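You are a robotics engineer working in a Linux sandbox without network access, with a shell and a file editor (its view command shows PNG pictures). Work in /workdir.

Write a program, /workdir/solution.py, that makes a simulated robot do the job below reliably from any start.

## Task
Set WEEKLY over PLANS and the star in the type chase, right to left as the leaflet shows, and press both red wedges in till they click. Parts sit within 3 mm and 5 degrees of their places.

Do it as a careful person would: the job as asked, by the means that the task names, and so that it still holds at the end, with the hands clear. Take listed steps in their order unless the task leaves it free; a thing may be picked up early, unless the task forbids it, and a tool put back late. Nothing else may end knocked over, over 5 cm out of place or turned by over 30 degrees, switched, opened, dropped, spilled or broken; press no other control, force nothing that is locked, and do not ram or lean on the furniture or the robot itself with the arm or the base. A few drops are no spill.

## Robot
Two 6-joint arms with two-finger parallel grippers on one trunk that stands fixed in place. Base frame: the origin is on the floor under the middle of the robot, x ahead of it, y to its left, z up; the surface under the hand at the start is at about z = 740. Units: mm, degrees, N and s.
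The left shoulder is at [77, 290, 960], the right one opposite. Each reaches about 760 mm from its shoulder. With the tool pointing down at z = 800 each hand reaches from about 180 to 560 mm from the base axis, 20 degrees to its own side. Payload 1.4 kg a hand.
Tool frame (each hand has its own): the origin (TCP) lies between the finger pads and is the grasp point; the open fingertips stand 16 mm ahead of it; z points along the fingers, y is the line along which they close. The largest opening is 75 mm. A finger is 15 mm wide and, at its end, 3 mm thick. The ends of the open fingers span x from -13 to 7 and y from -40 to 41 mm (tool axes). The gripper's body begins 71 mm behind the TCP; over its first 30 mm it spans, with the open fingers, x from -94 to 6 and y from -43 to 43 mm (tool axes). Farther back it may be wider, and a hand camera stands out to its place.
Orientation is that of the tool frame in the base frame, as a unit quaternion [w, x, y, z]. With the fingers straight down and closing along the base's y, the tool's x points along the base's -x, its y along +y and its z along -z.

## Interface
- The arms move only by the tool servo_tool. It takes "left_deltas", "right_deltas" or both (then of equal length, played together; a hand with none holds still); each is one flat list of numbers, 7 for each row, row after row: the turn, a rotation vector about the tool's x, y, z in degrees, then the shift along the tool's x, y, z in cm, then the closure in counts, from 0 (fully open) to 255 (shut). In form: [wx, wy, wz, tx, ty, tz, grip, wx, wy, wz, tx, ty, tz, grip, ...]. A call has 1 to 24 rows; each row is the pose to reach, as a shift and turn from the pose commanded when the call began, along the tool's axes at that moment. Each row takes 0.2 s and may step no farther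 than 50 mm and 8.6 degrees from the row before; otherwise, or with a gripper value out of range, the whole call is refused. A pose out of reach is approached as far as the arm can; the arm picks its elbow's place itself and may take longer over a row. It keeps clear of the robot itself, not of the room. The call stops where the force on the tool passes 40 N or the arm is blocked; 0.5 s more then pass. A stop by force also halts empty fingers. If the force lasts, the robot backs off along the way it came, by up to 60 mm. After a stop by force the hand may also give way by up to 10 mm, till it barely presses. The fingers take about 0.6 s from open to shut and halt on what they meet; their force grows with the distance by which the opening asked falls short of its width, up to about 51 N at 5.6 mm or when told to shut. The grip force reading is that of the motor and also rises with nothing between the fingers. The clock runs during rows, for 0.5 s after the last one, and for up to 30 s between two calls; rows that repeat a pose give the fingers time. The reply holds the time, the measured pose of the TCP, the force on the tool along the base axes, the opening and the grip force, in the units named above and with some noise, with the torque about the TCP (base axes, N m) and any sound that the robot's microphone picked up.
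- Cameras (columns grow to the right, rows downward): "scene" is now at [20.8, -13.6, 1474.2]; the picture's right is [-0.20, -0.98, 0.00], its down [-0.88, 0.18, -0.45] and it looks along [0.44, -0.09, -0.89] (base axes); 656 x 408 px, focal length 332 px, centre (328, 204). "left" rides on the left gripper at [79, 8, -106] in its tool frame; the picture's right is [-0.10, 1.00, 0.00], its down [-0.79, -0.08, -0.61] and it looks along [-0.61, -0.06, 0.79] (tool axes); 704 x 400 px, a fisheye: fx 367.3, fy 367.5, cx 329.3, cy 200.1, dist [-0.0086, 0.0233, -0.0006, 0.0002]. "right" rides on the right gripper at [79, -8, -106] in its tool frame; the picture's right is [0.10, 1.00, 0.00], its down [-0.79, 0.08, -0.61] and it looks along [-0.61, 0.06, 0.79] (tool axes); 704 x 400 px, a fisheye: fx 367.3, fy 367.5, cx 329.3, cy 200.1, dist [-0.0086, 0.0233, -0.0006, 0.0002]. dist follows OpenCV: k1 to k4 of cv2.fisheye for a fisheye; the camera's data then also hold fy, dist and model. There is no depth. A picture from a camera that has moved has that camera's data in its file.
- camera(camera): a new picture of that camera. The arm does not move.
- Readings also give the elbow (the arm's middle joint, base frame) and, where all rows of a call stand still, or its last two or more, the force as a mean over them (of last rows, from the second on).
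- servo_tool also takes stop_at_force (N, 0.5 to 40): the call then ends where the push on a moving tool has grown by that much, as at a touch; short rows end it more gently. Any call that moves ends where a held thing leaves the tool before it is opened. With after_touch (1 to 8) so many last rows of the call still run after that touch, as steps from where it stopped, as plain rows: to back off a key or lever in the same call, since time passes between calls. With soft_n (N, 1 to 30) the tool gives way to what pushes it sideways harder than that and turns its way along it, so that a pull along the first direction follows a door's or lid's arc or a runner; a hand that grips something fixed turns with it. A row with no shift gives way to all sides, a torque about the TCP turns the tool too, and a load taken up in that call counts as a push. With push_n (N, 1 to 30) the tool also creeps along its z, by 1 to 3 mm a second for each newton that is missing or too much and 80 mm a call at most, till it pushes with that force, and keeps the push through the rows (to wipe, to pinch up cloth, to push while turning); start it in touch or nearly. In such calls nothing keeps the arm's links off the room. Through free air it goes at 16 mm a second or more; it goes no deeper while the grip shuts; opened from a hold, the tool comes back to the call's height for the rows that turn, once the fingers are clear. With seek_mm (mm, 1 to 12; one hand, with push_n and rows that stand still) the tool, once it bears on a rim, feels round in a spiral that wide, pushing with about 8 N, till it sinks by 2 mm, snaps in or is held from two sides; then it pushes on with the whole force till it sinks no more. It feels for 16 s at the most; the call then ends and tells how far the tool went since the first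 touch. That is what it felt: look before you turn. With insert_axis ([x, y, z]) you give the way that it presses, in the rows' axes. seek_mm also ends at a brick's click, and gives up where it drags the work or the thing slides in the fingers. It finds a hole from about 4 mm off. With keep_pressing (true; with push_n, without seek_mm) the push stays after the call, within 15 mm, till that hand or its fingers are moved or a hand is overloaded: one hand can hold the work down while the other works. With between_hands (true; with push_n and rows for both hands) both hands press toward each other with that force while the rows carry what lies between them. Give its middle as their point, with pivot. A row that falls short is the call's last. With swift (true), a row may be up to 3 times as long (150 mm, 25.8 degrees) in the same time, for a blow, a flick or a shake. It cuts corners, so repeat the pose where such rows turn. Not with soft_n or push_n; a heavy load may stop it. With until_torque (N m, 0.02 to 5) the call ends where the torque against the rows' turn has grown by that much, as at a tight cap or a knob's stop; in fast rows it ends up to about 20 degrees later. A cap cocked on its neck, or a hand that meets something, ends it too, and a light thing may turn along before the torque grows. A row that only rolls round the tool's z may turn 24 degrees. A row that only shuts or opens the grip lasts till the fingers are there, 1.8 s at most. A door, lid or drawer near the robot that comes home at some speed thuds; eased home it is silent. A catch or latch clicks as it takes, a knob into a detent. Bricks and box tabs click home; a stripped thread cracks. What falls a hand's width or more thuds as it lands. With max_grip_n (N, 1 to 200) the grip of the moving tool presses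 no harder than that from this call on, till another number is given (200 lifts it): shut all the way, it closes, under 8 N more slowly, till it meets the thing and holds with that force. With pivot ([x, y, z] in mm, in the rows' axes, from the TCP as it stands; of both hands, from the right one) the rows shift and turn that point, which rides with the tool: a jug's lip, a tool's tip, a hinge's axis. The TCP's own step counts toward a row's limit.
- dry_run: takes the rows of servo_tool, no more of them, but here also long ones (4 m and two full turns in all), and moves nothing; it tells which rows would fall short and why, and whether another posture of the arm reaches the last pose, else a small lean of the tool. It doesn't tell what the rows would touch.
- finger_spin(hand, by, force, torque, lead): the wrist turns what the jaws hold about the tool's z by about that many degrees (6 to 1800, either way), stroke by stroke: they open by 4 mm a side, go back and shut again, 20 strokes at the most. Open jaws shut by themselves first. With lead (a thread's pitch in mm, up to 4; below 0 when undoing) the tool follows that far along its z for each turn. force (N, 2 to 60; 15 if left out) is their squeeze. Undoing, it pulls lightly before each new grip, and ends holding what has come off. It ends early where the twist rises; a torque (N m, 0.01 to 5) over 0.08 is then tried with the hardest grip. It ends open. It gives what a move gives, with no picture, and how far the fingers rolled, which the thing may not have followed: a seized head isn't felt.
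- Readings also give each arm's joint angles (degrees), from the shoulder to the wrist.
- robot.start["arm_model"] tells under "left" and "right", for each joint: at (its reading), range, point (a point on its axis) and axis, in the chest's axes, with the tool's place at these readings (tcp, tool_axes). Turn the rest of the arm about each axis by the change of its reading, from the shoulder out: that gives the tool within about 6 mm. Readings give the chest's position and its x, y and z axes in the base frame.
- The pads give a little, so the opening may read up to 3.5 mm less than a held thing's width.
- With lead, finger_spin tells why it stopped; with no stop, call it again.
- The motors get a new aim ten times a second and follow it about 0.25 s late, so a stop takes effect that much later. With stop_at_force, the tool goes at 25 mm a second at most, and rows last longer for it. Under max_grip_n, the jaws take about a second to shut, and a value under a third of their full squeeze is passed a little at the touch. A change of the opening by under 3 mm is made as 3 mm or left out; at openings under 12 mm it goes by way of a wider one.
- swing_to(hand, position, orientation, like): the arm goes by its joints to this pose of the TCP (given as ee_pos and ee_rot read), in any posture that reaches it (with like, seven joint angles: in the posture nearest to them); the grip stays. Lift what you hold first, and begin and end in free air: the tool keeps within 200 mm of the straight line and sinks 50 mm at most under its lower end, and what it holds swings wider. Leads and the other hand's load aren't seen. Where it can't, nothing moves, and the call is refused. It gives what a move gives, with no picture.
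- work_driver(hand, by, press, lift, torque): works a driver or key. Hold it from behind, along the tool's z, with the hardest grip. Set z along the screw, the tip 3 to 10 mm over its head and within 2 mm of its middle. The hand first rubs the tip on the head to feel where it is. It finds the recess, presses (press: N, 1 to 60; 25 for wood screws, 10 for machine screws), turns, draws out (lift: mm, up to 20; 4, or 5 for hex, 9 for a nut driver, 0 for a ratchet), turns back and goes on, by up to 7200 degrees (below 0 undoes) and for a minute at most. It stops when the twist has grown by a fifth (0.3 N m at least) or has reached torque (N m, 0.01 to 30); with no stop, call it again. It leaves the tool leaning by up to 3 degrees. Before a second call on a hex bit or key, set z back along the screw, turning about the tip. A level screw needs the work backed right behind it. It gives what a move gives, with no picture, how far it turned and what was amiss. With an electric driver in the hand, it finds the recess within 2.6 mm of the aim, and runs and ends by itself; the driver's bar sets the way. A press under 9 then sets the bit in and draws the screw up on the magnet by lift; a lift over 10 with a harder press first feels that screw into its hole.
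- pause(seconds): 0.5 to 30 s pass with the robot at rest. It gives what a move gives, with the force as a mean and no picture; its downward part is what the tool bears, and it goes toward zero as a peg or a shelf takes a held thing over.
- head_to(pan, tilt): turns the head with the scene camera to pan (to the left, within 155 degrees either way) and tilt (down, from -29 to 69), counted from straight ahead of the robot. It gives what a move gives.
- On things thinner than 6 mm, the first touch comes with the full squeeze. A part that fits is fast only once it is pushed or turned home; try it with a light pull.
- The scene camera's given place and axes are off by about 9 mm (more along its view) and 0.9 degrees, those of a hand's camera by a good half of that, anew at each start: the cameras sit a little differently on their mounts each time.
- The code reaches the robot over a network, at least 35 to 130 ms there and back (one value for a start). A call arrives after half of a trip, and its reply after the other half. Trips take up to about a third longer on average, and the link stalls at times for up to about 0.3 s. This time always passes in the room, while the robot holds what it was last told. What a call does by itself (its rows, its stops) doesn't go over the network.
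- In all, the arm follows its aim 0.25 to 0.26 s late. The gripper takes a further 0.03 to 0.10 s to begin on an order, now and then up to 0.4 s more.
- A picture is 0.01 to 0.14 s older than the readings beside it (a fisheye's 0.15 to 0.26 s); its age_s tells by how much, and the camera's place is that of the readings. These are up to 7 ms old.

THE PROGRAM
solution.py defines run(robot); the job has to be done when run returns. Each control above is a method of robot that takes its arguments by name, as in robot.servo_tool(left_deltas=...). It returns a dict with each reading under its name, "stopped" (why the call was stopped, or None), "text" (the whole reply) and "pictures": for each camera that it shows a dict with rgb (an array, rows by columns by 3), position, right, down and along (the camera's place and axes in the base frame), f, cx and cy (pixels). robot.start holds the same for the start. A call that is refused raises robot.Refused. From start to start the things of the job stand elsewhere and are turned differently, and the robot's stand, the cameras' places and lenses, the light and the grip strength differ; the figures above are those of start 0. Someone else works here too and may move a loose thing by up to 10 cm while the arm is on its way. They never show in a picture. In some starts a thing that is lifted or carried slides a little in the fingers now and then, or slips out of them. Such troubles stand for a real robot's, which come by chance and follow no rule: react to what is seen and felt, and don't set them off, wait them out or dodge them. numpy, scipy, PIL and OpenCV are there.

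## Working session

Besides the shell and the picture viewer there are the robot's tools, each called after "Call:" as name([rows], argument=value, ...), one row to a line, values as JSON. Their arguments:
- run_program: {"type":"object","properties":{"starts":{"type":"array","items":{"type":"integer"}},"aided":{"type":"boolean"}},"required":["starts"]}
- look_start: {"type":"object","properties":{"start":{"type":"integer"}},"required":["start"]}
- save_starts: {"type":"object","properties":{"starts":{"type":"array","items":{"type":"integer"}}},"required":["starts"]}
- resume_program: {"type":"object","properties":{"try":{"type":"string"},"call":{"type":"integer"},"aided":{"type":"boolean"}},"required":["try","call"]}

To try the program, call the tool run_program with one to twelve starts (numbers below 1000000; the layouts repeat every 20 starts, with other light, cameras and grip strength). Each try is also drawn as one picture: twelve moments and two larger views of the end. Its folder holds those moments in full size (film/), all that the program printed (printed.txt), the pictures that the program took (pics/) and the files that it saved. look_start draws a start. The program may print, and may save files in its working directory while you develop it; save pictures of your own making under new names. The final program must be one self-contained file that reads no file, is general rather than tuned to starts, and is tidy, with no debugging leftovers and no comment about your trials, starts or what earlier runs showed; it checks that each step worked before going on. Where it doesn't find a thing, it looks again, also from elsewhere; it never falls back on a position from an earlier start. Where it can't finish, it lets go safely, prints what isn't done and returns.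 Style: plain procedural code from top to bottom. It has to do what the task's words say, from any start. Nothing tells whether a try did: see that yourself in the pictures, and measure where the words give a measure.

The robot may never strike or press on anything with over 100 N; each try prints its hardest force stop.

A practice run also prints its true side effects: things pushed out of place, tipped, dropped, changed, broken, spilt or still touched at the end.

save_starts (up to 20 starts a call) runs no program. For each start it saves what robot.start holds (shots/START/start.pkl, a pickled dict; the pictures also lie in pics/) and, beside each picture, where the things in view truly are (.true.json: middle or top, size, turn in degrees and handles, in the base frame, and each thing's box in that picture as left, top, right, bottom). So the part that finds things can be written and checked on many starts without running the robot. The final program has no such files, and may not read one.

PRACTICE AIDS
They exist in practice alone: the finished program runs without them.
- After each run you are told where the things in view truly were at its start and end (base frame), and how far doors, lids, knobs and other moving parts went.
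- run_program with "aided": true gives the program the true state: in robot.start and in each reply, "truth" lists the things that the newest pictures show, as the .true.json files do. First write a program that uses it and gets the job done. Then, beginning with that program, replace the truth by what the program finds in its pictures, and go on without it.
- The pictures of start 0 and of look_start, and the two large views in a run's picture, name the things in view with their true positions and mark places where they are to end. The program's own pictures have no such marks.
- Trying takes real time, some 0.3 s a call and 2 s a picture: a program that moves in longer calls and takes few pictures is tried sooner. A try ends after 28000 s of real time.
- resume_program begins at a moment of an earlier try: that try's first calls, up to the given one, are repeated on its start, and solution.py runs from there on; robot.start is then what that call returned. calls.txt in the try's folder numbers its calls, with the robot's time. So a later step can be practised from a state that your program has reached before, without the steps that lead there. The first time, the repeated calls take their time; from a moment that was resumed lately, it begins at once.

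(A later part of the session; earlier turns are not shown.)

```bash
cd /workdir && cat src/p3.py | grep -v "note("
```

```text
# ---------------------------------------------------------------- looking and calibrating

CLEAR = 815  # the TCP's height when it travels over the work


def rise(hand, height=CLEAR):
    here = tool(hand)
    if here[2, 3] < height - 6:
        glide(hand, [raised(here, height - here[2, 3])], hold=0)


def go(hand, goal):
    """Goes up, over and to a pose, once the other hand is out of the way."""
    for other in SIDE:
        if other != hand:
            park(other)
    S.arms[hand].parked = False
    rise(hand)
    travel(hand, goal)


def park(hand):
    if not S.arms[hand].parked:
        rise(hand, CLEAR + 30)
        here = tool(hand)
        if here[2, 3] < 890:
            travel(hand, shift(340, 290 * SIDE[hand], 890) @ DOWN)
        travel(hand, shift(255, 490 * SIDE[hand], 930) @ turn(2, 40 * SIDE[hand]) @ DOWN)
        S.arms[hand].parked = True


def viewpoint(hand, target, distance, roll=0, lean=0, off_axis=20):
    """An easy pose, near the wished roll and lean, from which the camera sees the target above the fingers."""
    x, y = target[:2] - shoulder(hand)[:2, 3]
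    seen_at = S.arms[hand].mount[:3, 3] + distance * turn(1, -off_axis)[:3, 2]
    options = []
    for r, n in itertools.product(range(-105, 106, 15), (-36, -24, -12, 0, 12, 24)):
        m = shift(*target) @ turn(2, np.degrees(np.arctan2(y, x)) + r) @ DOWN @ turn(1, n) @ shift(*-seen_at)
        m[2, 3] = max(m[2, 3], CLEAR - 10)
        options.append((strain(hand, m) + abs(r - roll) / 25 + abs(n - lean) / 12, m))
    cost, m = min(options, key=lambda option: option[0])
    return m if cost < 15 else None


def set_parts():
    """The parts that have been set, with their poses."""
    return [(name, S.chase @ m) for name, m in S.set.values()]


def fit_chase(view, guess, sigma, reaches, held=()):
    covers = [(name, guess @ m) for name, m in S.set.values()] + list(held)
    return fit([view], guess, chase_model, sigma, reaches, covers)


def best_chase(view, guesses, sigma, reaches):
    fits = [fit_chase(view, guess, sigma, reaches) for guess in guesses]
    return max((f for f in fits if f.share > .42 and f.points > 45), key=lambda f: f.points, default=None)


def guesses_nearby(view):
    """Poses of the chase near where it was last seen, and the same way round: a part of it may fit either way."""
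    guesses = [S.chase] + chase_guesses(view, S.chase[:2, 3], 130)
    return [m if m[:2, 0] @ S.chase[:2, 0] > 0 else m @ turn(2, 180) for m in guesses]


def sight_chase(view):
    """The chase as it appears to a camera that may be turned by some degrees from how it is thought to be."""
    eye, guesses, sigma = view.camera[:3, 3], guesses_nearby(view), (6, 6, 10, 20, 20, 20)
    swings = [np.degrees(np.cross(unit(S.chase[:3, 3] - eye), unit(m[:3, 3] - eye))) for m in guesses[1:3]]
    guesses += [pose([*swing, *eye]) @ shift(*-eye) @ S.chase for swing in swings]
    rough = max((fit_chase(view, m, sigma, (14, 10, 7, 4, 3, 2, 2)) for m in guesses), key=lambda f: f.points)
    guesses = [rough.pose @ shift(x, y, 0) for x, y in ((0, 0), (8, 0), (-8, 0), (0, 7), (0, -7))]
    return best_chase(view, guesses, sigma, (10, 7, 4, 3, 2, 2))


def level(m, z):
    """The pose set level at that height."""
    return shift(m[0, 3], m[1, 3], z) @ turn(2, np.degrees(np.arctan2(m[1, 0], m[0, 0])))


def right_way_round(view, m):
    """The chase's pose, turned end for end if the view shows both red marks at the other end."""
    def redness(way):
        pixels = project(view, place(way, [(*mark.mean(0), 0) for mark in MARKS]))
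        return colour_ratios(cv2.remap(view.rgb, pixels[None].astype(np.float32), None, cv2.INTER_LINEAR))[1].min()

    other = m @ turn(2, 180)
    return other if redness(other) > redness(m) + .3 else m


def overview():
    picture = photograph('scene')
    return make_view(picture, camera_pose(picture))


def spot_chase():
    """Finds the chase roughly with the head's camera, with both hands out of the way."""
    for hand in SIDE:
        park(hand)
    for pan, tilt in (0, 63), (20, 56), (-20, 56):
        S.robot.head_to(pan=pan, tilt=tilt)
        view = overview()
        guesses = [m @ turn(2, yaw) for m in chase_guesses(view, (400, 0), 260) for yaw in (0, -4, 4, 180)]
        found = best_chase(view, guesses, (1, 1, 5, 10, 10, 5), (3, 2, 2))
        if found:
            S.chase = level(right_way_round(view, found.pose), TABLE + CHASE_HEIGHT)
            return
    raise RuntimeError('the chase is not to be seen')


def calibrate_mount(hand, views):
    """Finds where the camera sits on the hand from the outline of the fingers."""
    arm = S.arms[hand]
    to_camera = inv(arm.given_mount)
    views = [SimpleNamespace(lens=v.lens, light=v.light, width=v.width, camera=np.eye(4), hidden=0 * v.hidden)
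             for v in views]

    def model(view, _):
        chains = [place(to_camera, chain) for chain in finger_chains(hand, view.width)]
        return edges(np.vstack([c[:-1] for c in chains]), np.vstack([c[1:] for c in chains]), BRIGHT, 2.5)

    rough = max((fit(views[:3], shift(x, y, 0), model, (.1, .1, .1, 5, 5, 7), (14, 8, 4, 3))
                 for x, y in itertools.product((-5, 0, 5), repeat=2)), key=lambda found: found.points)
    arm.mount = arm.given_mount @ inv(fit(views, rough.pose, model, (.3, .3, .3, 4, 4, 6), (3, 2, 2)).pose)


def solve_arm(hand, sightings):
    """Fits the arm's errors to sightings of the chase (joint angles, chase as the camera saw it).

    Returns whether they agree, but for one that may be a little off; if not, nothing is changed.
    """
    arm = S.arms[hand]
    usual = np.r_[.15, .9, 0, 0, 0, 0, 0, -.95, 0, 0, 0, 0, np.zeros(9)]
    freedom = np.r_[.3, .5, .5, 4, 2.5, 3, .2, .4, .1, 30, 30, 30, [.25] * 3, [.7 if arm.calibrated else 5] * 3,
                    20, 50, 50]
    middle = np.array([0, 20, 5, -25, 0, 0.])  # about here the TCP is read where it truly is

    def chase(x):
        return S.chase @ turn(2, x[18]) @ shift(x[19], x[20], 0)

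    def misfits(x):
        return np.array([twist(inv(chase(x)) @ true_tool(hand, q, x) @ arm.mount @ pose(x[12:18]) @ seen)
                         for q, seen in sightings]) / [.17, .17, .17, .5, .5, .5]

    def residuals(x):
        drift = (true_tool(hand, middle, x) - forward(hand, middle))[:3, 3]
        misfit = misfits(x).ravel()
        return np.r_[misfit / (1 + (misfit / 4) ** 2) ** .25, (x - usual) / freedom, drift / 3]

    x = least_squares(residuals, np.r_[arm.error, np.zeros(9)], x_scale=freedom, max_nfev=20).x
    worst = abs(misfits(x)).max(1)
    if worst.max() > 16 or (worst > 6).sum() > 1:
        return False
    arm.error, arm.base_inverse, S.chase = x[:12], inv(base_error(hand, x)), chase(x)
    if arm.calibrated:
        arm.mount = arm.mount @ pose(x[12:18])
    return True


def table_colour(view, chase):
    """Samples of the table's colour from around the chase."""
    rgb, seen = flatten(view, raised(chase, -CHASE_HEIGHT), 125, 88, .25)
    seen[5:-5, 5:-5] = False
    return rgb[seen]


def circle_chase(hand, extra_roll):
    """Looks at the chase from all round, fitting the arm's errors as it goes.

    Returns the views, the sightings that agree with each other and the table's colour; or None if they are too few.
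    """
    views, sightings, colours, agreed = [], [], [], False
    for roll, lean, distance, width in ((0, 0, 280, 75), (-50, 12, 250, 75), (-100, -12, 220, 50), (-30, -24, 220, 75),
                                        (20, 12, 200, 50), (55, -24, 230, 75), (100, 0, 210, 75), (0, -12, 200, 34)):
        goal = viewpoint(hand, S.chase[:3, 3], distance + abs(extra_roll), roll * SIDE[hand] + extra_roll, lean)
        if goal is None:
            continue
        S.arms[hand].grip = grip_count(width)
        go(hand, goal)
        view = look(hand)
        views.append(view)
        found = sight_chase(view)
        if found:
            sighting = view.q, inv(view.camera) @ found.pose
            agreed = solve_arm(hand, sightings + [sighting])
            if agreed:
                sightings.append(sighting)
                colours.append(table_colour(view, found.pose))
    if agreed and len(sightings) >= 4:
        return views, sightings, np.median(np.vstack(colours), axis=0)


def calibrate(hand):
    """Works out where the hand and its camera truly are."""
    arm = S.arms[hand]
    for extra_roll in 0, 20, -20, 40:
        seen = circle_chase(hand, extra_roll)
        if seen:
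            views, sightings, arm.table = seen
            calibrate_mount(hand, views)
            arm.calibrated = True
            if solve_arm(hand, sightings):
                arm.open_view = make_view(views[0].lens, tool(hand) @ arm.mount)
                arm.open_view.hand, arm.open_view.tool, arm.open_view.width = hand, tool(hand), 75
                hide_fingers(arm.open_view, 2)
                return
        arm.error, arm.base_inverse, arm.mount, arm.calibrated = np.zeros(12), np.eye(4), arm.given_mount, False
        spot_chase()
    raise RuntimeError(f'the {hand} arm could not be calibrated against the chase')


def start_up(robot):
    S.robot, S.arms, S.set, S.parts, S.locked = robot, {}, {}, [], 0
    S.trail, S.failures, S.surveyed, S.mishap = None, [], [], False
    S.votes = np.zeros((len(MAP_Y), len(MAP_X), 3), int)
    S.back = S.paper = np.full(len(MAP_Y), 1e3)
    for hand in SIDE:
        here = read_pose(robot.start, hand)
        mount = inv(here) @ camera_pose(robot.start['pictures'][hand])
        S.arms[hand] = SimpleNamespace(aim=inverse(hand, here), grip=0, error=np.zeros(12), base_inverse=np.eye(4),
                                       given_mount=mount, mount=mount, calibrated=False, parked=False, lost=False,
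                                       still=True, stopped_at=None)
    take_readings(robot.start)
    for hand in SIDE:
        find_command(hand)
    spot_chase()
    find_leaflet()
    calibrate('left')
    by_left = S.chase
    calibrate('right')
    if apart(by_left, S.chase) < 22 and by_left[:3, 0] @ S.chase[:3, 0] > .999:  # one frame for both arms
        arm = S.arms['right']
        arm.base_inverse = arm.base_inverse @ S.chase @ inv(by_left)
        arm.error[6:] = twist(inv(shoulder('right')) @ inv(arm.base_inverse) @ shoulder('right'))
        S.chase = by_left
    view = view_chase('right')
    S.chase = right_way_round(view, S.chase)
```

```bash
cd /workdir && cp solution.py /tmp/final_f.py && md5sum solution.py && tail -32 solution.py
```

```text
12dde03545ff9e6e5b9d566314988700  solution.py
            S.parts = [part for part in S.parts if part.name != BLANK or part.share > .36]


def clear_hands():
    """Puts down whatever a hand still holds and takes both hands away."""
    for hand, arm in S.arms.items():
        try:
            if arm.grip == grip_count(0) and arm.width > 5:
                put_down_anywhere(hand, BLANK)
            park(hand)
        except (RuntimeError, S.robot.Refused) as error:
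            print(f'The {hand} hand could not be cleared: {error}.')


def run(robot):
    try:
        start_up(robot)
        survey(all_found)
        bring_into_reach()
        set_all()
        view = view_chase(hand_at_work())
        for _, line, index in PLACES:
            confirm(view, line, index)
    except Exception as error:
        print(f'Stopped: {error}.')
    clear_hands()
    for name, line, _ in open_places():
        print(f'Not done: the {name} of {LINES[line]} is not seen in its place.')
    if S.locked < len(LINES):
        print(f'Not done: {S.locked} of the {len(LINES)} wedges are locked.')
    elif not open_places():
        print('Both lines are set and locked.')
```

Call:
run_program(starts=[400,401,402,403,404,405,406,407,408,409,410,411])

```text
start 400: the program ran to its end; ended at 914 s after 466 calls; force stops 0; side effects: none; picture: runs/040_start400/film.png
truly, at the start (base frame, mm): type chase middle [411.0, -48.0, 750.0], turned -42.0 degrees; letter w type block middle [540.0, 335.0, 758.0], turned 117.0 degrees; letter e type block middle [409.0, -375.0, 758.0], turned -176.0 degrees; letter e type block middle [441.0, 332.0, 758.0], turned -119.0 degrees; letter k type block middle [366.0, -456.0, 758.0], turned 9.0 degrees; letter l type block middle [385.0, -334.0, 758.0], turned 100.0 degrees; letter y type block middle [333.0, 220.0, 758.0], turned -103.0 degrees; letter p type block middle [500.0, 161.0, 758.0], turned -67.0 degrees; letter l type block middle [486.0, -333.0, 758.0], turned -128.0 degrees; letter a type block middle [289.0, -317.0, 752.0], turned 96.0 degrees; letter n type block middle [388.0, 234.0, 758.0], turned -15.0 degrees; letter s type block middle [338.0, -234.0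, 758.0], turned -124.0 degrees; star type block middle [547.0, 132.0, 758.0], turned 164.0 degrees; locking wedge middle [398.0, 344.0, 756.0], turned 134.0 degrees; locking wedge middle [347.0, 177.0, 756.0], turned 90.0 degrees; letter t type block middle [363.0, 305.0, 758.0], turned -93.0 degrees
truly, at the end (base frame, mm): type chase middle [411.0, -49.0, 750.0], turned -42.0 degrees; letter w type block middle [473.0, -71.0, 762.0], turned -43.0 degrees; letter e type block middle [455.0, -54.0, 762.0], turned -43.0 degrees; letter e type block middle [441.0, -41.0, 762.0], turned -43.0 degrees; letter k type block middle [425.0, -27.0, 762.0], turned -43.0 degrees; letter l type block middle [427.0, -99.0, 762.0], turned -42.0 degrees; letter y type block middle [396.0, 1.0, 762.0], turned -43.0 degrees; letter p type block middle [441.0, -112.0, 762.0], turned -42.0 degrees; letter l type block middle [410.0, -13.0, 762.0], turned -43.0 degrees; letter a type block middle [412.0, -85.0, 762.0], turned -42.0 degrees; letter n type block middle [394.0, -69.0, 762.0], turned -42.0 degrees; letter s type block middle [379.0, -55.0, 762.0], turned -42.0 degrees; star type block middle [362.0, -40.0, 762.0], turned -42.0 degrees; locking wedge middle [345.0, -24.0, 761.0], turned 138.0 degrees; locking wedge middle [380.0, 14.0, 761.0], turned 138.0 degrees; letter r type block middle [367.0, -417.0, 758.0], turned -86.0 degrees
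Both lines are set and locked.

start 401: the program ran to its end; ended at 802 s after 417 calls; force stops 0; side effects: none; picture: runs/040_start401/film.png
truly, at the start (base frame, mm): type chase middle [388.0, -29.0, 750.0], turned -55.0 degrees; letter w type block middle [331.0, 335.0, 758.0], turned -27.0 degrees; letter e type block middle [445.0, -384.0, 758.0], turned 150.0 degrees; letter e type block middle [434.0, 385.0, 758.0], turned 119.0 degrees; letter k type block middle [310.0, -370.0, 758.0], turned -78.0 degrees; letter l type block middle [237.0, -214.0, 758.0], turned 97.0 degrees; letter y type block middle [333.0, 174.0, 758.0], turned 97.0 degrees; letter p type block middle [399.0, 340.0, 758.0], turned 21.0 degrees; letter l type block middle [309.0, -317.0, 758.0], turned 8.0 degrees; letter a type block middle [354.0, -344.0, 758.0], turned 121.0 degrees; letter n type block middle [357.0, 244.0, 758.0], turned -25.0 degrees; letter s type block middle [393.0, -275.0, 758.0], turned 40.0 degrees; star type block middle [353.0, 383.0, 758.0], turned -36.0 degrees; locking wedge middle [266.0, 233.0, 756.0], turned 163.0 degrees; locking wedge middle [221.0, 206.0, 756.0], turned 141.0 degrees; letter r type block middle [267.0, -367.0, 758.0], turned -86.0 degrees
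truly, at the end (base frame, mm): type chase middle [388.0, -30.0, 750.0], turned -55.0 degrees; letter w type block middle [444.0, -65.0, 762.0], turned -55.0 degrees; letter e type block middle [430.0, -45.0, 762.0], turned -55.0 degrees; letter e type block middle [419.0, -29.0, 762.0], turned -55.0 degrees; letter k type block middle [407.0, -11.0, 762.0], turned -55.0 degrees; letter l type block middle [392.0, -82.0, 762.0], turned -55.0 degrees; letter y type block middle [384.0, 22.0, 762.0], turned -55.0 degrees; letter p type block middle [404.0, -98.0, 762.0], turned -55.0 degrees; letter l type block middle [395.0, 6.0, 762.0], turned -55.0 degrees; letter a type block middle [381.0, -65.0, 762.0], turned -55.0 degrees; letter n type block middle [367.0, -45.0, 762.0], turned -55.0 degrees; letter s type block middle [355.0, -28.0, 762.0], turned -56.0 degrees; star type block middle [343.0, -9.0, 762.0], turned -56.0 degrees; locking wedge middle [329.0, 10.0, 761.0], turned 124.0 degrees; locking wedge middle [372.0, 39.0, 761.0], turned -55.0 degrees; letter r type block middle [267.0, -367.0, 758.0], turned -86.0 degrees
Both lines are set and locked.

start 402: the program ran to its end; ended at 891 s after 454 calls; force stops 0; side effects: none; picture: runs/040_start402/film.png
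truly, at the start (base frame, mm): type chase middle [349.0, -45.0, 750.0], turned -110.0 degrees; letter w type block middle [372.0, 280.0, 758.0], turned -113.0 degrees; letter e type block middle [378.0, -411.0, 758.0], turned -77.0 degrees; letter e type block middle [313.0, 124.0, 758.0], turned -15.0 degrees; letter k type block middle [333.0, -325.0, 758.0], turned -23.0 degrees; letter l type block middle [449.0, -402.0, 758.0], turned 37.0 degrees; letter y type block middle [461.0, 210.0, 758.0], turned 7.0 degrees; letter p type block middle [454.0, 251.0, 758.0], turned 159.0 degrees; letter l type block middle [319.0, -416.0, 758.0], turned 113.0 degrees; letter a type block middle [439.0, -300.0, 758.0], turned -73.0 degrees; letter n type block middle [317.0, 291.0, 758.0], turned 77.0 degrees; letter s type block middle [234.0, -450.0, 758.0], turned 110.0 degrees; star type block middle [432.0, 332.0, 758.0], turned -54.0 degrees; locking wedge middle [279.0, 162.0, 756.0], turned -6.0 degrees; locking wedge middle [234.0, 133.0, 756.0], turned 31.0 degrees; first type tray middle [338.0, 220.0, 745.0], turned -86.0 degrees
truly, at the end (base frame, mm): type chase middle [348.0, -45.0, 750.0], turned -110.0 degrees; letter w type block middle [351.0, -110.0, 762.0], turned -110.0 degrees; letter e type block middle [367.0, -69.0, 762.0], turned -110.0 degrees; letter e type block middle [360.0, -88.0, 762.0], turned -110.0 degrees; letter k type block middle [374.0, -49.0, 762.0], turned -110.0 degrees; letter l type block middle [308.0, -78.0, 762.0], turned -110.0 degrees; letter y type block middle [388.0, -11.0, 762.0], turned -110.0 degrees; letter p type block middle [301.0, -97.0, 762.0], turned -110.0 degrees; letter l type block middle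 [381.0, -30.0, 762.0], turned -110.0 degrees; letter a type block middle [315.0, -59.0, 762.0], turned -110.0 degrees; letter n type block middle [323.0, -36.0, 762.0], turned 70.0 degrees; letter s type block middle [330.0, -17.0, 762.0], turned -110.0 degrees; star type block middle [338.0, 4.0, 762.0], turned -110.0 degrees; locking wedge middle [395.0, 8.0, 761.0], turned -110.0 degrees; locking wedge middle [346.0, 26.0, 761.0], turned 70.0 degrees; letter r type block middle [272.0, -428.0, 758.0], turned -80.0 degrees
Both lines are set and locked.

start 403: the program ran to its end; ended at 960 s after 481 calls; force stops 0; side effects: none; picture: runs/040_start403/film.png
truly, at the start (base frame, mm): type chase middle [278.0, 25.0, 750.0], turned 55.0 degrees; letter w type block middle [317.0, 431.0, 758.0], turned 62.0 degrees; letter e type block middle [382.0, -230.0, 758.0], turned 84.0 degrees; letter e type block middle [289.0, 227.0, 758.0], turned 116.0 degrees; letter k type block middle [289.0, -297.0, 758.0], turned 142.0 degrees; letter l type block middle [400.0, -179.0, 758.0], turned -19.0 degrees; letter y type block middle [453.0, 376.0, 758.0], turned -129.0 degrees; letter p type block middle [465.0, 309.0, 758.0], turned 71.0 degrees; letter l type block middle [224.0, -193.0, 758.0], turned 45.0 degrees; letter a type block middle [335.0, -278.0, 758.0], turned -139.0 degrees; letter n type block middle [417.0, 324.0, 758.0], turned -67.0 degrees; letter s type block middle [276.0, -173.0, 758.0], turned -177.0 degrees; star type block middle [337.0, 309.0, 758.0], turned 6.0 degrees; locking wedge middle [291.0, 345.0, 756.0], turned -131.0 degrees; locking wedge middle [270.0, 264.0, 756.0], turned -86.0 degrees;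 first type tray middle [344.0, 340.0, 745.0], turned -86.0 degrees
truly, at the end (base frame, mm): type chase middle [317.0, 25.0, 750.0], turned 55.0 degrees; letter w type block middle [331.0, 90.0, 762.0], turned 55.0 degrees; letter e type block middle [317.0, 70.0, 762.0], turned 55.0 degrees; letter e type block middle [306.0, 54.0, 762.0], turned 55.0 degrees; letter k type block middle [294.0, 36.0, 762.0], turned 55.0 degrees; letter l type block middle [282.0, 20.0, 762.0], turned 55.0 degrees; letter y type block middle [271.0, 3.0, 762.0], turned 55.0 degrees; letter p type block middle [376.0, 64.0, 762.0], turned 55.0 degrees; letter l type block middle [365.0, 48.0, 762.0], turned 55.0 degrees; letter a type block middle [353.0, 31.0, 762.0], turned 55.0 degrees; letter n type block middle [339.0, 11.0, 762.0], turned -125.0 degrees; letter s type block middle [328.0, -6.0, 762.0], turned 55.0 degrees; star type block middle [315.0, -24.0, 762.0], turned 55.0 degrees; locking wedge middle [301.0, -43.0, 761.0], turned -125.0 degrees; locking wedge middle [259.0, -14.0, 761.0], turned 55.0 degrees; letter t type block middle [261.0, 407.0, 758.0], turned -91.0 degrees
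Both lines are set and locked.

start 404: the program ran to its end; ended at 900 s after 453 calls; force stops 0; side effects: none; picture: runs/040_start404/film.png
truly, at the start (base frame, mm): type chase middle [304.0, 50.0, 750.0], turned -28.0 degrees; letter w type block middle [468.0, 392.0, 758.0], turned -149.0 degrees; letter e type block middle [435.0, -375.0, 758.0], turned 82.0 degrees; letter e type block middle [252.0, 317.0, 758.0], turned -131.0 degrees; letter k type block middle [252.0, -278.0, 758.0], turned -6.0 degrees; letter l type block middle [395.0, -180.0, 758.0], turned 81.0 degrees; letter y type block middle [370.0, 234.0, 758.0], turned -124.0 degrees; letter p type block middle [457.0, 336.0, 758.0], turned -28.0 degrees; letter l type block middle [356.0, -349.0, 758.0], turned 162.0 degrees; letter a type block middle [453.0, -332.0, 758.0], turned 95.0 degrees; letter n type block middle [398.0, 276.0, 758.0], turned -165.0 degrees; letter s type block middle [318.0, -301.0, 758.0], turned 128.0 degrees; star type block middle [344.0, 351.0, 758.0], turned 176.0 degrees; locking wedge middle [300.0, 261.0, 756.0], turned -123.0 degrees; locking wedge middle [251.0, 220.0, 756.0], turned -177.0 degrees; letter r type block middle [256.0, -330.0, 758.0], turned -87.0 degrees
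truly, at the end (base frame, mm): type chase middle [304.0, 50.0, 750.0], turned -28.0 degrees; letter w type block middle [369.0, 44.0, 762.0], turned -28.0 degrees; letter e type block middle [348.0, 56.0, 762.0], turned -28.0 degrees; letter e type block middle [331.0, 65.0, 762.0], turned -28.0 degrees; letter k type block middle [312.0, 75.0, 762.0], turned -28.0 degrees; letter l type block middle [294.0, 84.0, 762.0], turned -28.0 degrees; letter y type block middle [277.0, 94.0, 762.0], turned -28.0 degrees; letter p type block middle [349.0, -4.0, 762.0], turned -28.0 degrees; letter l type block middle [332.0, 6.0, 762.0], turned -28.0 degrees; letter a type block middle [314.0, 15.0, 762.0], turned -28.0 degrees; letter n type block middle [293.0, 26.0, 762.0], turned 152.0 degrees; letter s type block middle [274.0, 36.0, 762.0], turned -28.0 degrees; star type block middle [254.0, 47.0, 762.0], turned -28.0 degrees; locking wedge middle [258.0, 103.0, 761.0], turned 152.0 degrees; locking wedge middle [234.0, 57.0, 761.0], turned 152.0 degrees; letter t type block middle [275.0, 388.0, 758.0], turned -101.0 degrees
Both lines are set and locked.

start 405: the program ran to its end; ended at 878 s after 456 calls; force stops 0; side effects: none; picture: runs/040_start405/film.png
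truly, at the start (base frame, mm): type chase middle [402.0, -39.0, 750.0], turned 173.0 degrees; letter w type block middle [300.0, 256.0, 758.0], turned 31.0 degrees; letter e type block middle [497.0, -321.0, 758.0], turned -126.0 degrees; letter e type block middle [474.0, 315.0, 758.0], turned -115.0 degrees; letter k type block middle [351.0, -452.0, 758.0], turned -1.0 degrees; letter l type block middle [424.0, -472.0, 758.0], turned 141.0 degrees; letter y type block middle [402.0, 171.0, 758.0], turned -115.0 degrees; letter p type block middle [378.0, 242.0, 758.0], turned -116.0 degrees; letter l type block middle [299.0, -257.0, 758.0], turned -71.0 degrees; letter a type block middle [450.0, -412.0, 758.0], turned 5.0 degrees; letter n type block middle [470.0, 147.0, 758.0], turned 16.0 degrees; letter s type block middle [260.0, -422.0, 758.0], turned 148.0 degrees; star type block middle [460.0, 101.0, 758.0], turned -144.0 degrees; locking wedge middle [320.0, 185.0, 756.0], turned 75.0 degrees; locking wedge middle [306.0, 123.0, 756.0], turned 129.0 degrees; first type tray middle [392.0, 214.0, 745.0], turned -98.0 degrees
truly, at the end (base frame, mm): type chase middle [402.0, -39.0, 750.0], turned 173.0 degrees; letter w type block middle [339.0, -57.0, 762.0], turned 173.0 degrees; letter e type block middle [363.0, -60.0, 762.0], turned 173.0 degrees; letter e type block middle [383.0, -63.0, 762.0], turned 173.0 degrees; letter k type block middle [404.0, -65.0, 762.0], turned 173.0 degrees; letter l type block middle [360.0, -7.0, 762.0], turned 173.0 degrees; letter y type block middle [444.0, -70.0, 762.0], turned 173.0 degrees; letter p type block middle [341.0, -5.0, 762.0], turned 173.0 degrees; letter l type block middle [424.0,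 -68.0, 762.0], turned 173.0 degrees; letter a type block middle [381.0, -10.0, 762.0], turned 173.0 degrees; letter n type block middle [405.0, -13.0, 762.0], turned -7.0 degrees; letter s type block middle [425.0, -15.0, 762.0], turned 173.0 degrees; star type block middle [448.0, -18.0, 762.0], turned 173.0 degrees; locking wedge middle [471.0, -21.0, 761.0], turned -7.0 degrees; locking wedge middle [464.0, -73.0, 761.0], turned -7.0 degrees; letter r type block middle [303.0, -439.0, 758.0], turned -84.0 degrees
Both lines are set and locked.

start 406: the program ran to its end; ended at 960 s after 514 calls; force stops 0; side effects: none; picture: runs/040_start406/film.png
truly, at the start (base frame, mm): type chase middle [461.0, 31.0, 750.0], turned -171.0 degrees; letter w type block middle [346.0, 285.0, 758.0], turned 24.0 degrees; letter e type block middle [411.0, -320.0, 758.0], turned 8.0 degrees; letter e type block middle [472.0, 355.0, 758.0], turned -111.0 degrees; letter k type block middle [473.0, -379.0, 758.0], turned -125.0 degrees; letter l type block middle [404.0, -204.0, 758.0], turned 4.0 degrees; letter y type block middle [550.0, 208.0, 758.0], turned -40.0 degrees; letter p type block middle [524.0, 259.0, 758.0], turned 174.0 degrees; letter l type block middle [539.0, -217.0, 758.0], turned 24.0 degrees; letter a type block middle [408.0, -270.0, 758.0], turned 16.0 degrees; letter n type block middle [419.0, 342.0, 758.0], turned -170.0 degrees; letter s type block middle [499.0, -217.0, 758.0], turned -169.0 degrees; star type block middle [510.0, 216.0, 758.0], turned -98.0 degrees; locking wedge middle [396.0, 288.0, 756.0], turned -122.0 degrees; locking wedge middle [419.0, 193.0, 756.0], turned -58.0 degrees; letter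 r type block middle [369.0, -369.0, 758.0], turned -82.0 degrees
truly, at the end (base frame, mm): type chase middle [460.0, 33.0, 750.0], turned -170.0 degrees; letter w type block middle [405.0, -3.0, 762.0], turned -170.0 degrees; letter e type block middle [448.0, 5.0, 762.0], turned -170.0 degrees; letter e type block middle [429.0, 2.0, 762.0], turned -170.0 degrees; letter k type block middle [469.0, 9.0, 762.0], turned -170.0 degrees; letter l type block middle [411.0, 51.0, 762.0], turned -170.0 degrees; letter y type block middle [509.0, 15.0, 762.0], turned -170.0 degrees; letter p type block middle [392.0, 47.0, 762.0], turned -170.0 degrees; letter l type block middle [489.0, 12.0, 762.0], turned -170.0 degrees; letter a type block middle [431.0, 55.0, 762.0], turned -170.0 degrees; letter n type block middle [454.0, 59.0, 762.0], turned -170.0 degrees; letter s type block middle [475.0, 63.0, 762.0], turned -170.0 degrees; star type block middle [497.0, 66.0, 762.0], turned -170.0 degrees; locking wedge middle [529.0, 20.0, 761.0], turned -170.0 degrees; locking wedge middle [520.0, 71.0, 761.0], turned 10.0 degrees; letter r type block middle [369.0, -369.0, 758.0], turned -82.0 degrees
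Both lines are set and locked.

start 407: the program ran to its end; ended at 1298 s after 662 calls; force stops 0; side effects: none; picture: runs/040_start407/film.png
truly, at the start (base frame, mm): type chase middle [375.0, -50.0, 750.0], turned 170.0 degrees; letter w type block middle [440.0, 277.0, 758.0], turned 87.0 degrees; letter e type block middle [497.0, -468.0, 758.0], turned -29.0 degrees; letter e type block middle [413.0, 321.0, 758.0], turned 40.0 degrees; letter k type block middle [348.0, -369.0, 758.0], turned 5.0 degrees; letter l type block middle [500.0, -280.0, 758.0], turned -68.0 degrees; letter y type block middle [426.0, 163.0, 758.0], turned -13.0 degrees; letter p type block middle [424.0, 55.0, 752.0], turned 88.0 degrees; letter l type block middle [557.0, -380.0, 758.0], turned -50.0 degrees; letter a type block middle [467.0, -387.0, 758.0], turned -2.0 degrees; letter n type block middle [555.0, 281.0, 758.0], turned 96.0 degrees; letter s type block middle [562.0, -196.0, 749.0], turned 85.0 degrees; star type block middle [503.0, 258.0, 758.0], turned -33.0 degrees; locking wedge middle [392.0, 218.0, 756.0], turned -76.0 degrees; locking wedge middle [386.0, 128.0, 756.0], turned 40.0 degrees; letter r type block middle [363.0, -437.0, 758.0], turned -84.0 degrees
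truly, at the end (base frame, mm): type chase middle [375.0, -50.0, 750.0], turned 170.0 degrees; letter w type block middle [311.0, -65.0, 762.0], turned 170.0 degrees; letter e type block middle [335.0, -69.0, 762.0], turned 170.0 degrees; letter e type block middle [354.0, -72.0, 762.0], turned 170.0 degrees; letter k type block middle [375.0, -76.0, 762.0], turned 170.0 degrees; letter l type block middle [395.0, -80.0, 762.0], turned 170.0 degrees; letter y type block middle [414.0, -84.0, 762.0], turned 170.0 degrees; letter p type block middle [316.0, -13.0, 762.0], turned 170.0 degrees; letter l type block middle [335.0, -16.0, 762.0], turned 170.0 degrees; letter a type block middle [355.0, -20.0, 762.0], turned 170.0 degrees; letter n type block middle [379.0, -24.0, 762.0], turned -10.0 degrees; letter s type block middle [399.0, -28.0, 762.0], turned 170.0 degrees; star type block middle [421.0, -32.0, 762.0], turned 170.0 degrees; locking wedge middle [444.0, -36.0, 761.0], turned -10.0 degrees; locking wedge middle [435.0, -87.0, 761.0], turned -11.0 degrees; letter r type block middle [363.0, -437.0, 758.0], turned -84.0 degrees
Both lines are set and locked.

start 408: the program ran to its end; ended at 971 s after 510 calls; force stops 0; side effects: none; picture: runs/040_start408/film.png
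truly, at the start (base frame, mm): type chase middle [472.0, -39.0, 750.0], turned 147.0 degrees; letter w type block middle [430.0, 204.0, 758.0], turned -156.0 degrees; letter e type block middle [490.0, -420.0, 758.0], turned -95.0 degrees; letter e type block middle [491.0, 164.0, 758.0], turned -67.0 degrees; letter k type block middle [547.0, -314.0, 758.0], turned 165.0 degrees; letter l type block middle [435.0, -190.0, 758.0], turned -98.0 degrees; letter y type block middle [345.0, 161.0, 758.0], turned -91.0 degrees; letter p type block middle [500.0, 315.0, 758.0], turned 36.0 degrees; letter l type block middle [389.0, -212.0, 758.0], turned -65.0 degrees; letter a type block middle [459.0, -362.0, 758.0], turned -128.0 degrees; letter n type block middle [505.0, 240.0, 758.0], turned -114.0 degrees; letter s type block middle [589.0, -304.0, 758.0], turned -13.0 degrees; star type block middle [578.0, 147.0, 758.0], turned -142.0 degrees; locking wedge middle [424.0, 292.0, 756.0], turned -2.0 degrees; locking wedge middle [417.0, 127.0, 756.0], turned -117.0 degrees; letter r type block middle [393.0, -374.0, 758.0], turned -94.0 degrees
truly, at the end (base frame, mm): type chase middle [470.0, -40.0, 750.0], turned 146.0 degrees; letter w type block middle [406.0, -28.0, 762.0], turned 146.0 degrees; letter e type block middle [426.0, -42.0, 762.0], turned 146.0 degrees; letter e type block middle [442.0, -53.0, 762.0], turned 146.0 degrees; letter k type block middle [459.0, -65.0, 762.0], turned 146.0 degrees; letter l type block middle [476.0, -76.0, 762.0], turned 146.0 degrees; letter y type block middle [493.0, -87.0, 762.0], turned 146.0 degrees; letter p type block middle [431.0, 17.0, 762.0], turned 146.0 degrees; letter l type block middle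 [447.0, 6.0, 762.0], turned 146.0 degrees; letter a type block middle [464.0, -5.0, 762.0], turned 146.0 degrees; letter n type block middle [484.0, -19.0, 762.0], turned 146.0 degrees; letter s type block middle [501.0, -30.0, 762.0], turned 146.0 degrees; star type block middle [520.0, -43.0, 762.0], turned 146.0 degrees; locking wedge middle [539.0, -56.0, 761.0], turned -34.0 degrees; locking wedge middle [510.0, -99.0, 761.0], turned 146.0 degrees; letter r type block middle [393.0, -374.0, 758.0], turned -94.0 degrees
Both lines are set and locked.

start 409: the program ran to its end; ended at 872 s after 446 calls; force stops 0; side effects: none; picture: runs/040_start409/film.png
truly, at the start (base frame, mm): type chase middle [393.0, -19.0, 750.0], turned -34.0 degrees; letter w type block middle [448.0, 207.0, 758.0], turned -155.0 degrees; letter e type block middle [527.0, -359.0, 758.0], turned 46.0 degrees; letter e type block middle [470.0, 273.0, 758.0], turned -165.0 degrees; letter k type block middle [354.0, -311.0, 758.0], turned 152.0 degrees; letter l type block middle [395.0, -269.0, 758.0], turned 77.0 degrees; letter y type block middle [517.0, 382.0, 758.0], turned 113.0 degrees; letter p type block middle [338.0, 301.0, 758.0], turned 59.0 degrees; letter l type block middle [308.0, -341.0, 758.0], turned 0.0 degrees; letter a type block middle [389.0, -420.0, 758.0], turned -171.0 degrees; letter n type block middle [495.0, 321.0, 758.0], turned -139.0 degrees; letter s type block middle [451.0, -394.0, 758.0], turned -3.0 degrees; star type block middle [554.0, 251.0, 758.0], turned -145.0 degrees; locking wedge middle [295.0, 205.0, 750.0], turned 14.0 degrees; locking wedge middle [403.0, 198.0, 756.0], turned -39.0 degrees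; letter r type block middle [348.0, -399.0, 758.0], turned -92.0 degrees
truly, at the end (base frame, mm): type chase middle [392.0, -20.0, 750.0], turned -35.0 degrees; letter w type block middle [457.0, -33.0, 762.0], turned -35.0 degrees; letter e type block middle [437.0, -19.0, 762.0], turned -35.0 degrees; letter e type block middle [421.0, -8.0, 762.0], turned -35.0 degrees; letter k type block middle [404.0, 4.0, 762.0], turned -35.0 degrees; letter l type block middle [387.0, 16.0, 762.0], turned -35.0 degrees; letter y type block middle [370.0, 27.0, 762.0], turned -35.0 degrees; letter p type block middle [431.0, -78.0, 762.0], turned -35.0 degrees; letter l type block middle [415.0, -67.0, 762.0], turned -35.0 degrees; letter a type block middle [398.0, -55.0, 762.0], turned -35.0 degrees; letter n type block middle [379.0, -42.0, 762.0], turned 145.0 degrees; letter s type block middle [361.0, -30.0, 762.0], turned -35.0 degrees; star type block middle [343.0, -18.0, 762.0], turned -35.0 degrees; locking wedge middle [353.0, 39.0, 761.0], turned -34.0 degrees; locking wedge middle [324.0, -4.0, 761.0], turned -34.0 degrees; letter r type block middle [348.0, -399.0, 758.0], turned -92.0 degrees
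Both lines are set and locked.

start 410: the program ran to its end; ended at 786 s after 401 calls; force stops 0; side effects: none; picture: runs/040_start410/film.png
truly, at the start (base frame, mm): type chase middle [380.0, -7.0, 750.0], turned 39.0 degrees; letter w type block middle [325.0, 207.0, 758.0], turned -130.0 degrees; letter e type block middle [448.0, -384.0, 758.0], turned 92.0 degrees; letter e type block middle [425.0, 170.0, 758.0], turned -74.0 degrees; letter k type block middle [312.0, -314.0, 758.0], turned 63.0 degrees; letter l type block middle [396.0, -378.0, 758.0], turned -20.0 degrees; letter y type block middle [204.0, 317.0, 758.0], turned 157.0 degrees; letter p type block middle [409.0, 216.0, 758.0], turned 57.0 degrees; letter l type block middle [292.0, -425.0, 758.0], turned 29.0 degrees; letter a type block middle [402.0, -432.0, 758.0], turned -35.0 degrees; letter n type block middle [418.0, 261.0, 758.0], turned -84.0 degrees; letter s type block middle [295.0, -222.0, 758.0], turned -9.0 degrees; star type block middle [338.0, 344.0, 758.0], turned -21.0 degrees; locking wedge middle [296.0, 359.0, 755.0], turned -52.0 degrees; locking wedge middle [221.0, 197.0, 756.0], turned 14.0 degrees; letter r type block middle [246.0, -400.0, 758.0], turned -95.0 degrees
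truly, at the end (base frame, mm): type chase middle [379.0, -6.0, 750.0], turned 40.0 degrees; letter w type block middle [409.0, 53.0, 762.0], turned 40.0 degrees; letter e type block middle [375.0, 25.0, 762.0], turned 40.0 degrees; letter e type block middle [390.0, 37.0, 762.0], turned 40.0 degrees; letter k type block middle [359.0, 12.0, 762.0], turned 40.0 degrees; letter l type block middle [431.0, 3.0, 762.0], turned 40.0 degrees; letter y type block middle [327.0, -14.0, 762.0], turned 40.0 degrees; letter p type block middle [446.0, 16.0, 762.0], turned 40.0 degrees; letter l type block middle [343.0, -1.0, 762.0], turned 40.0 degrees; letter a type block middle [415.0, -10.0, 762.0], turned 40.0 degrees; letter n type block middle [396.0, -25.0, 762.0], turned 40.0 degrees; letter s type block middle [380.0, -38.0, 762.0], turned 40.0 degrees; star type block middle [363.0, -53.0, 762.0], turned 40.0 degrees; locking wedge middle [345.0, -67.0, 761.0], turned 40.0 degrees; locking wedge middle [312.0, -27.0, 761.0], turned 42.0 degrees; letter r type block middle [246.0, -400.0, 758.0], turned -95.0 degrees
Both lines are set and locked.

start 411: the program ran to its end; ended at 839 s after 450 calls; force stops 0; side effects: none; picture: runs/040_start411/film.png
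truly, at the start (base frame, mm): type chase middle [382.0, 36.0, 750.0], turned -108.0 degrees; letter w type block middle [399.0, 359.0, 758.0], turned -151.0 degrees; letter e type block middle [455.0, -352.0, 758.0], turned -50.0 degrees; letter e type block middle [260.0, 405.0, 758.0], turned 170.0 degrees; letter k type block middle [515.0, -369.0, 758.0], turned 175.0 degrees; letter l type block middle [476.0, -257.0, 758.0], turned -58.0 degrees; letter y type block middle [250.0, 313.0, 758.0], turned 72.0 degrees; letter p type block middle [484.0, 425.0, 758.0], turned -10.0 degrees; letter l type block middle [411.0, -277.0, 758.0], turned -131.0 degrees; letter a type block middle [277.0, -264.0, 758.0], turned 18.0 degrees; letter n type block middle [485.0, 277.0, 758.0], turned -83.0 degrees; letter s type block middle [505.0, -192.0, 758.0], turned -101.0 degrees; star type block middle [361.0, 245.0, 758.0], turned 130.0 degrees; locking wedge middle [304.0, 317.0, 756.0], turned -128.0 degrees; locking wedge middle [315.0, 251.0, 756.0], turned 14.0 degrees; letter r type block middle [326.0, -351.0, 758.0], turned -80.0 degrees
truly, at the end (base frame, mm): type chase middle [380.0, 36.0, 750.0], turned -107.0 degrees; letter w type block middle [387.0, -29.0, 762.0], turned -107.0 degrees; letter e type block middle [400.0, 13.0, 762.0], turned -107.0 degrees; letter e type block middle [395.0, -6.0, 762.0], turned -107.0 degrees; letter k type block middle [406.0, 33.0, 762.0], turned -107.0 degrees; letter l type block middle [342.0, 1.0, 762.0], turned -107.0 degrees; letter y type block middle [418.0, 72.0, 762.0], turned -107.0 degrees; letter p type block middle [336.0, -18.0, 762.0], turned -107.0 degrees; letter l type block middle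 [412.0, 53.0, 762.0], turned -107.0 degrees; letter a type block middle [348.0, 20.0, 762.0], turned -107.0 degrees; letter n type block middle [355.0, 43.0, 762.0], turned -107.0 degrees; letter s type block middle [361.0, 63.0, 762.0], turned -107.0 degrees; star type block middle [367.0, 85.0, 762.0], turned -107.0 degrees; locking wedge middle [424.0, 92.0, 761.0], turned 73.0 degrees; locking wedge middle [374.0, 107.0, 761.0], turned -108.0 degrees; letter t type block middle [298.0, 415.0, 758.0], turned -97.0 degrees
Both lines are set and locked.
```

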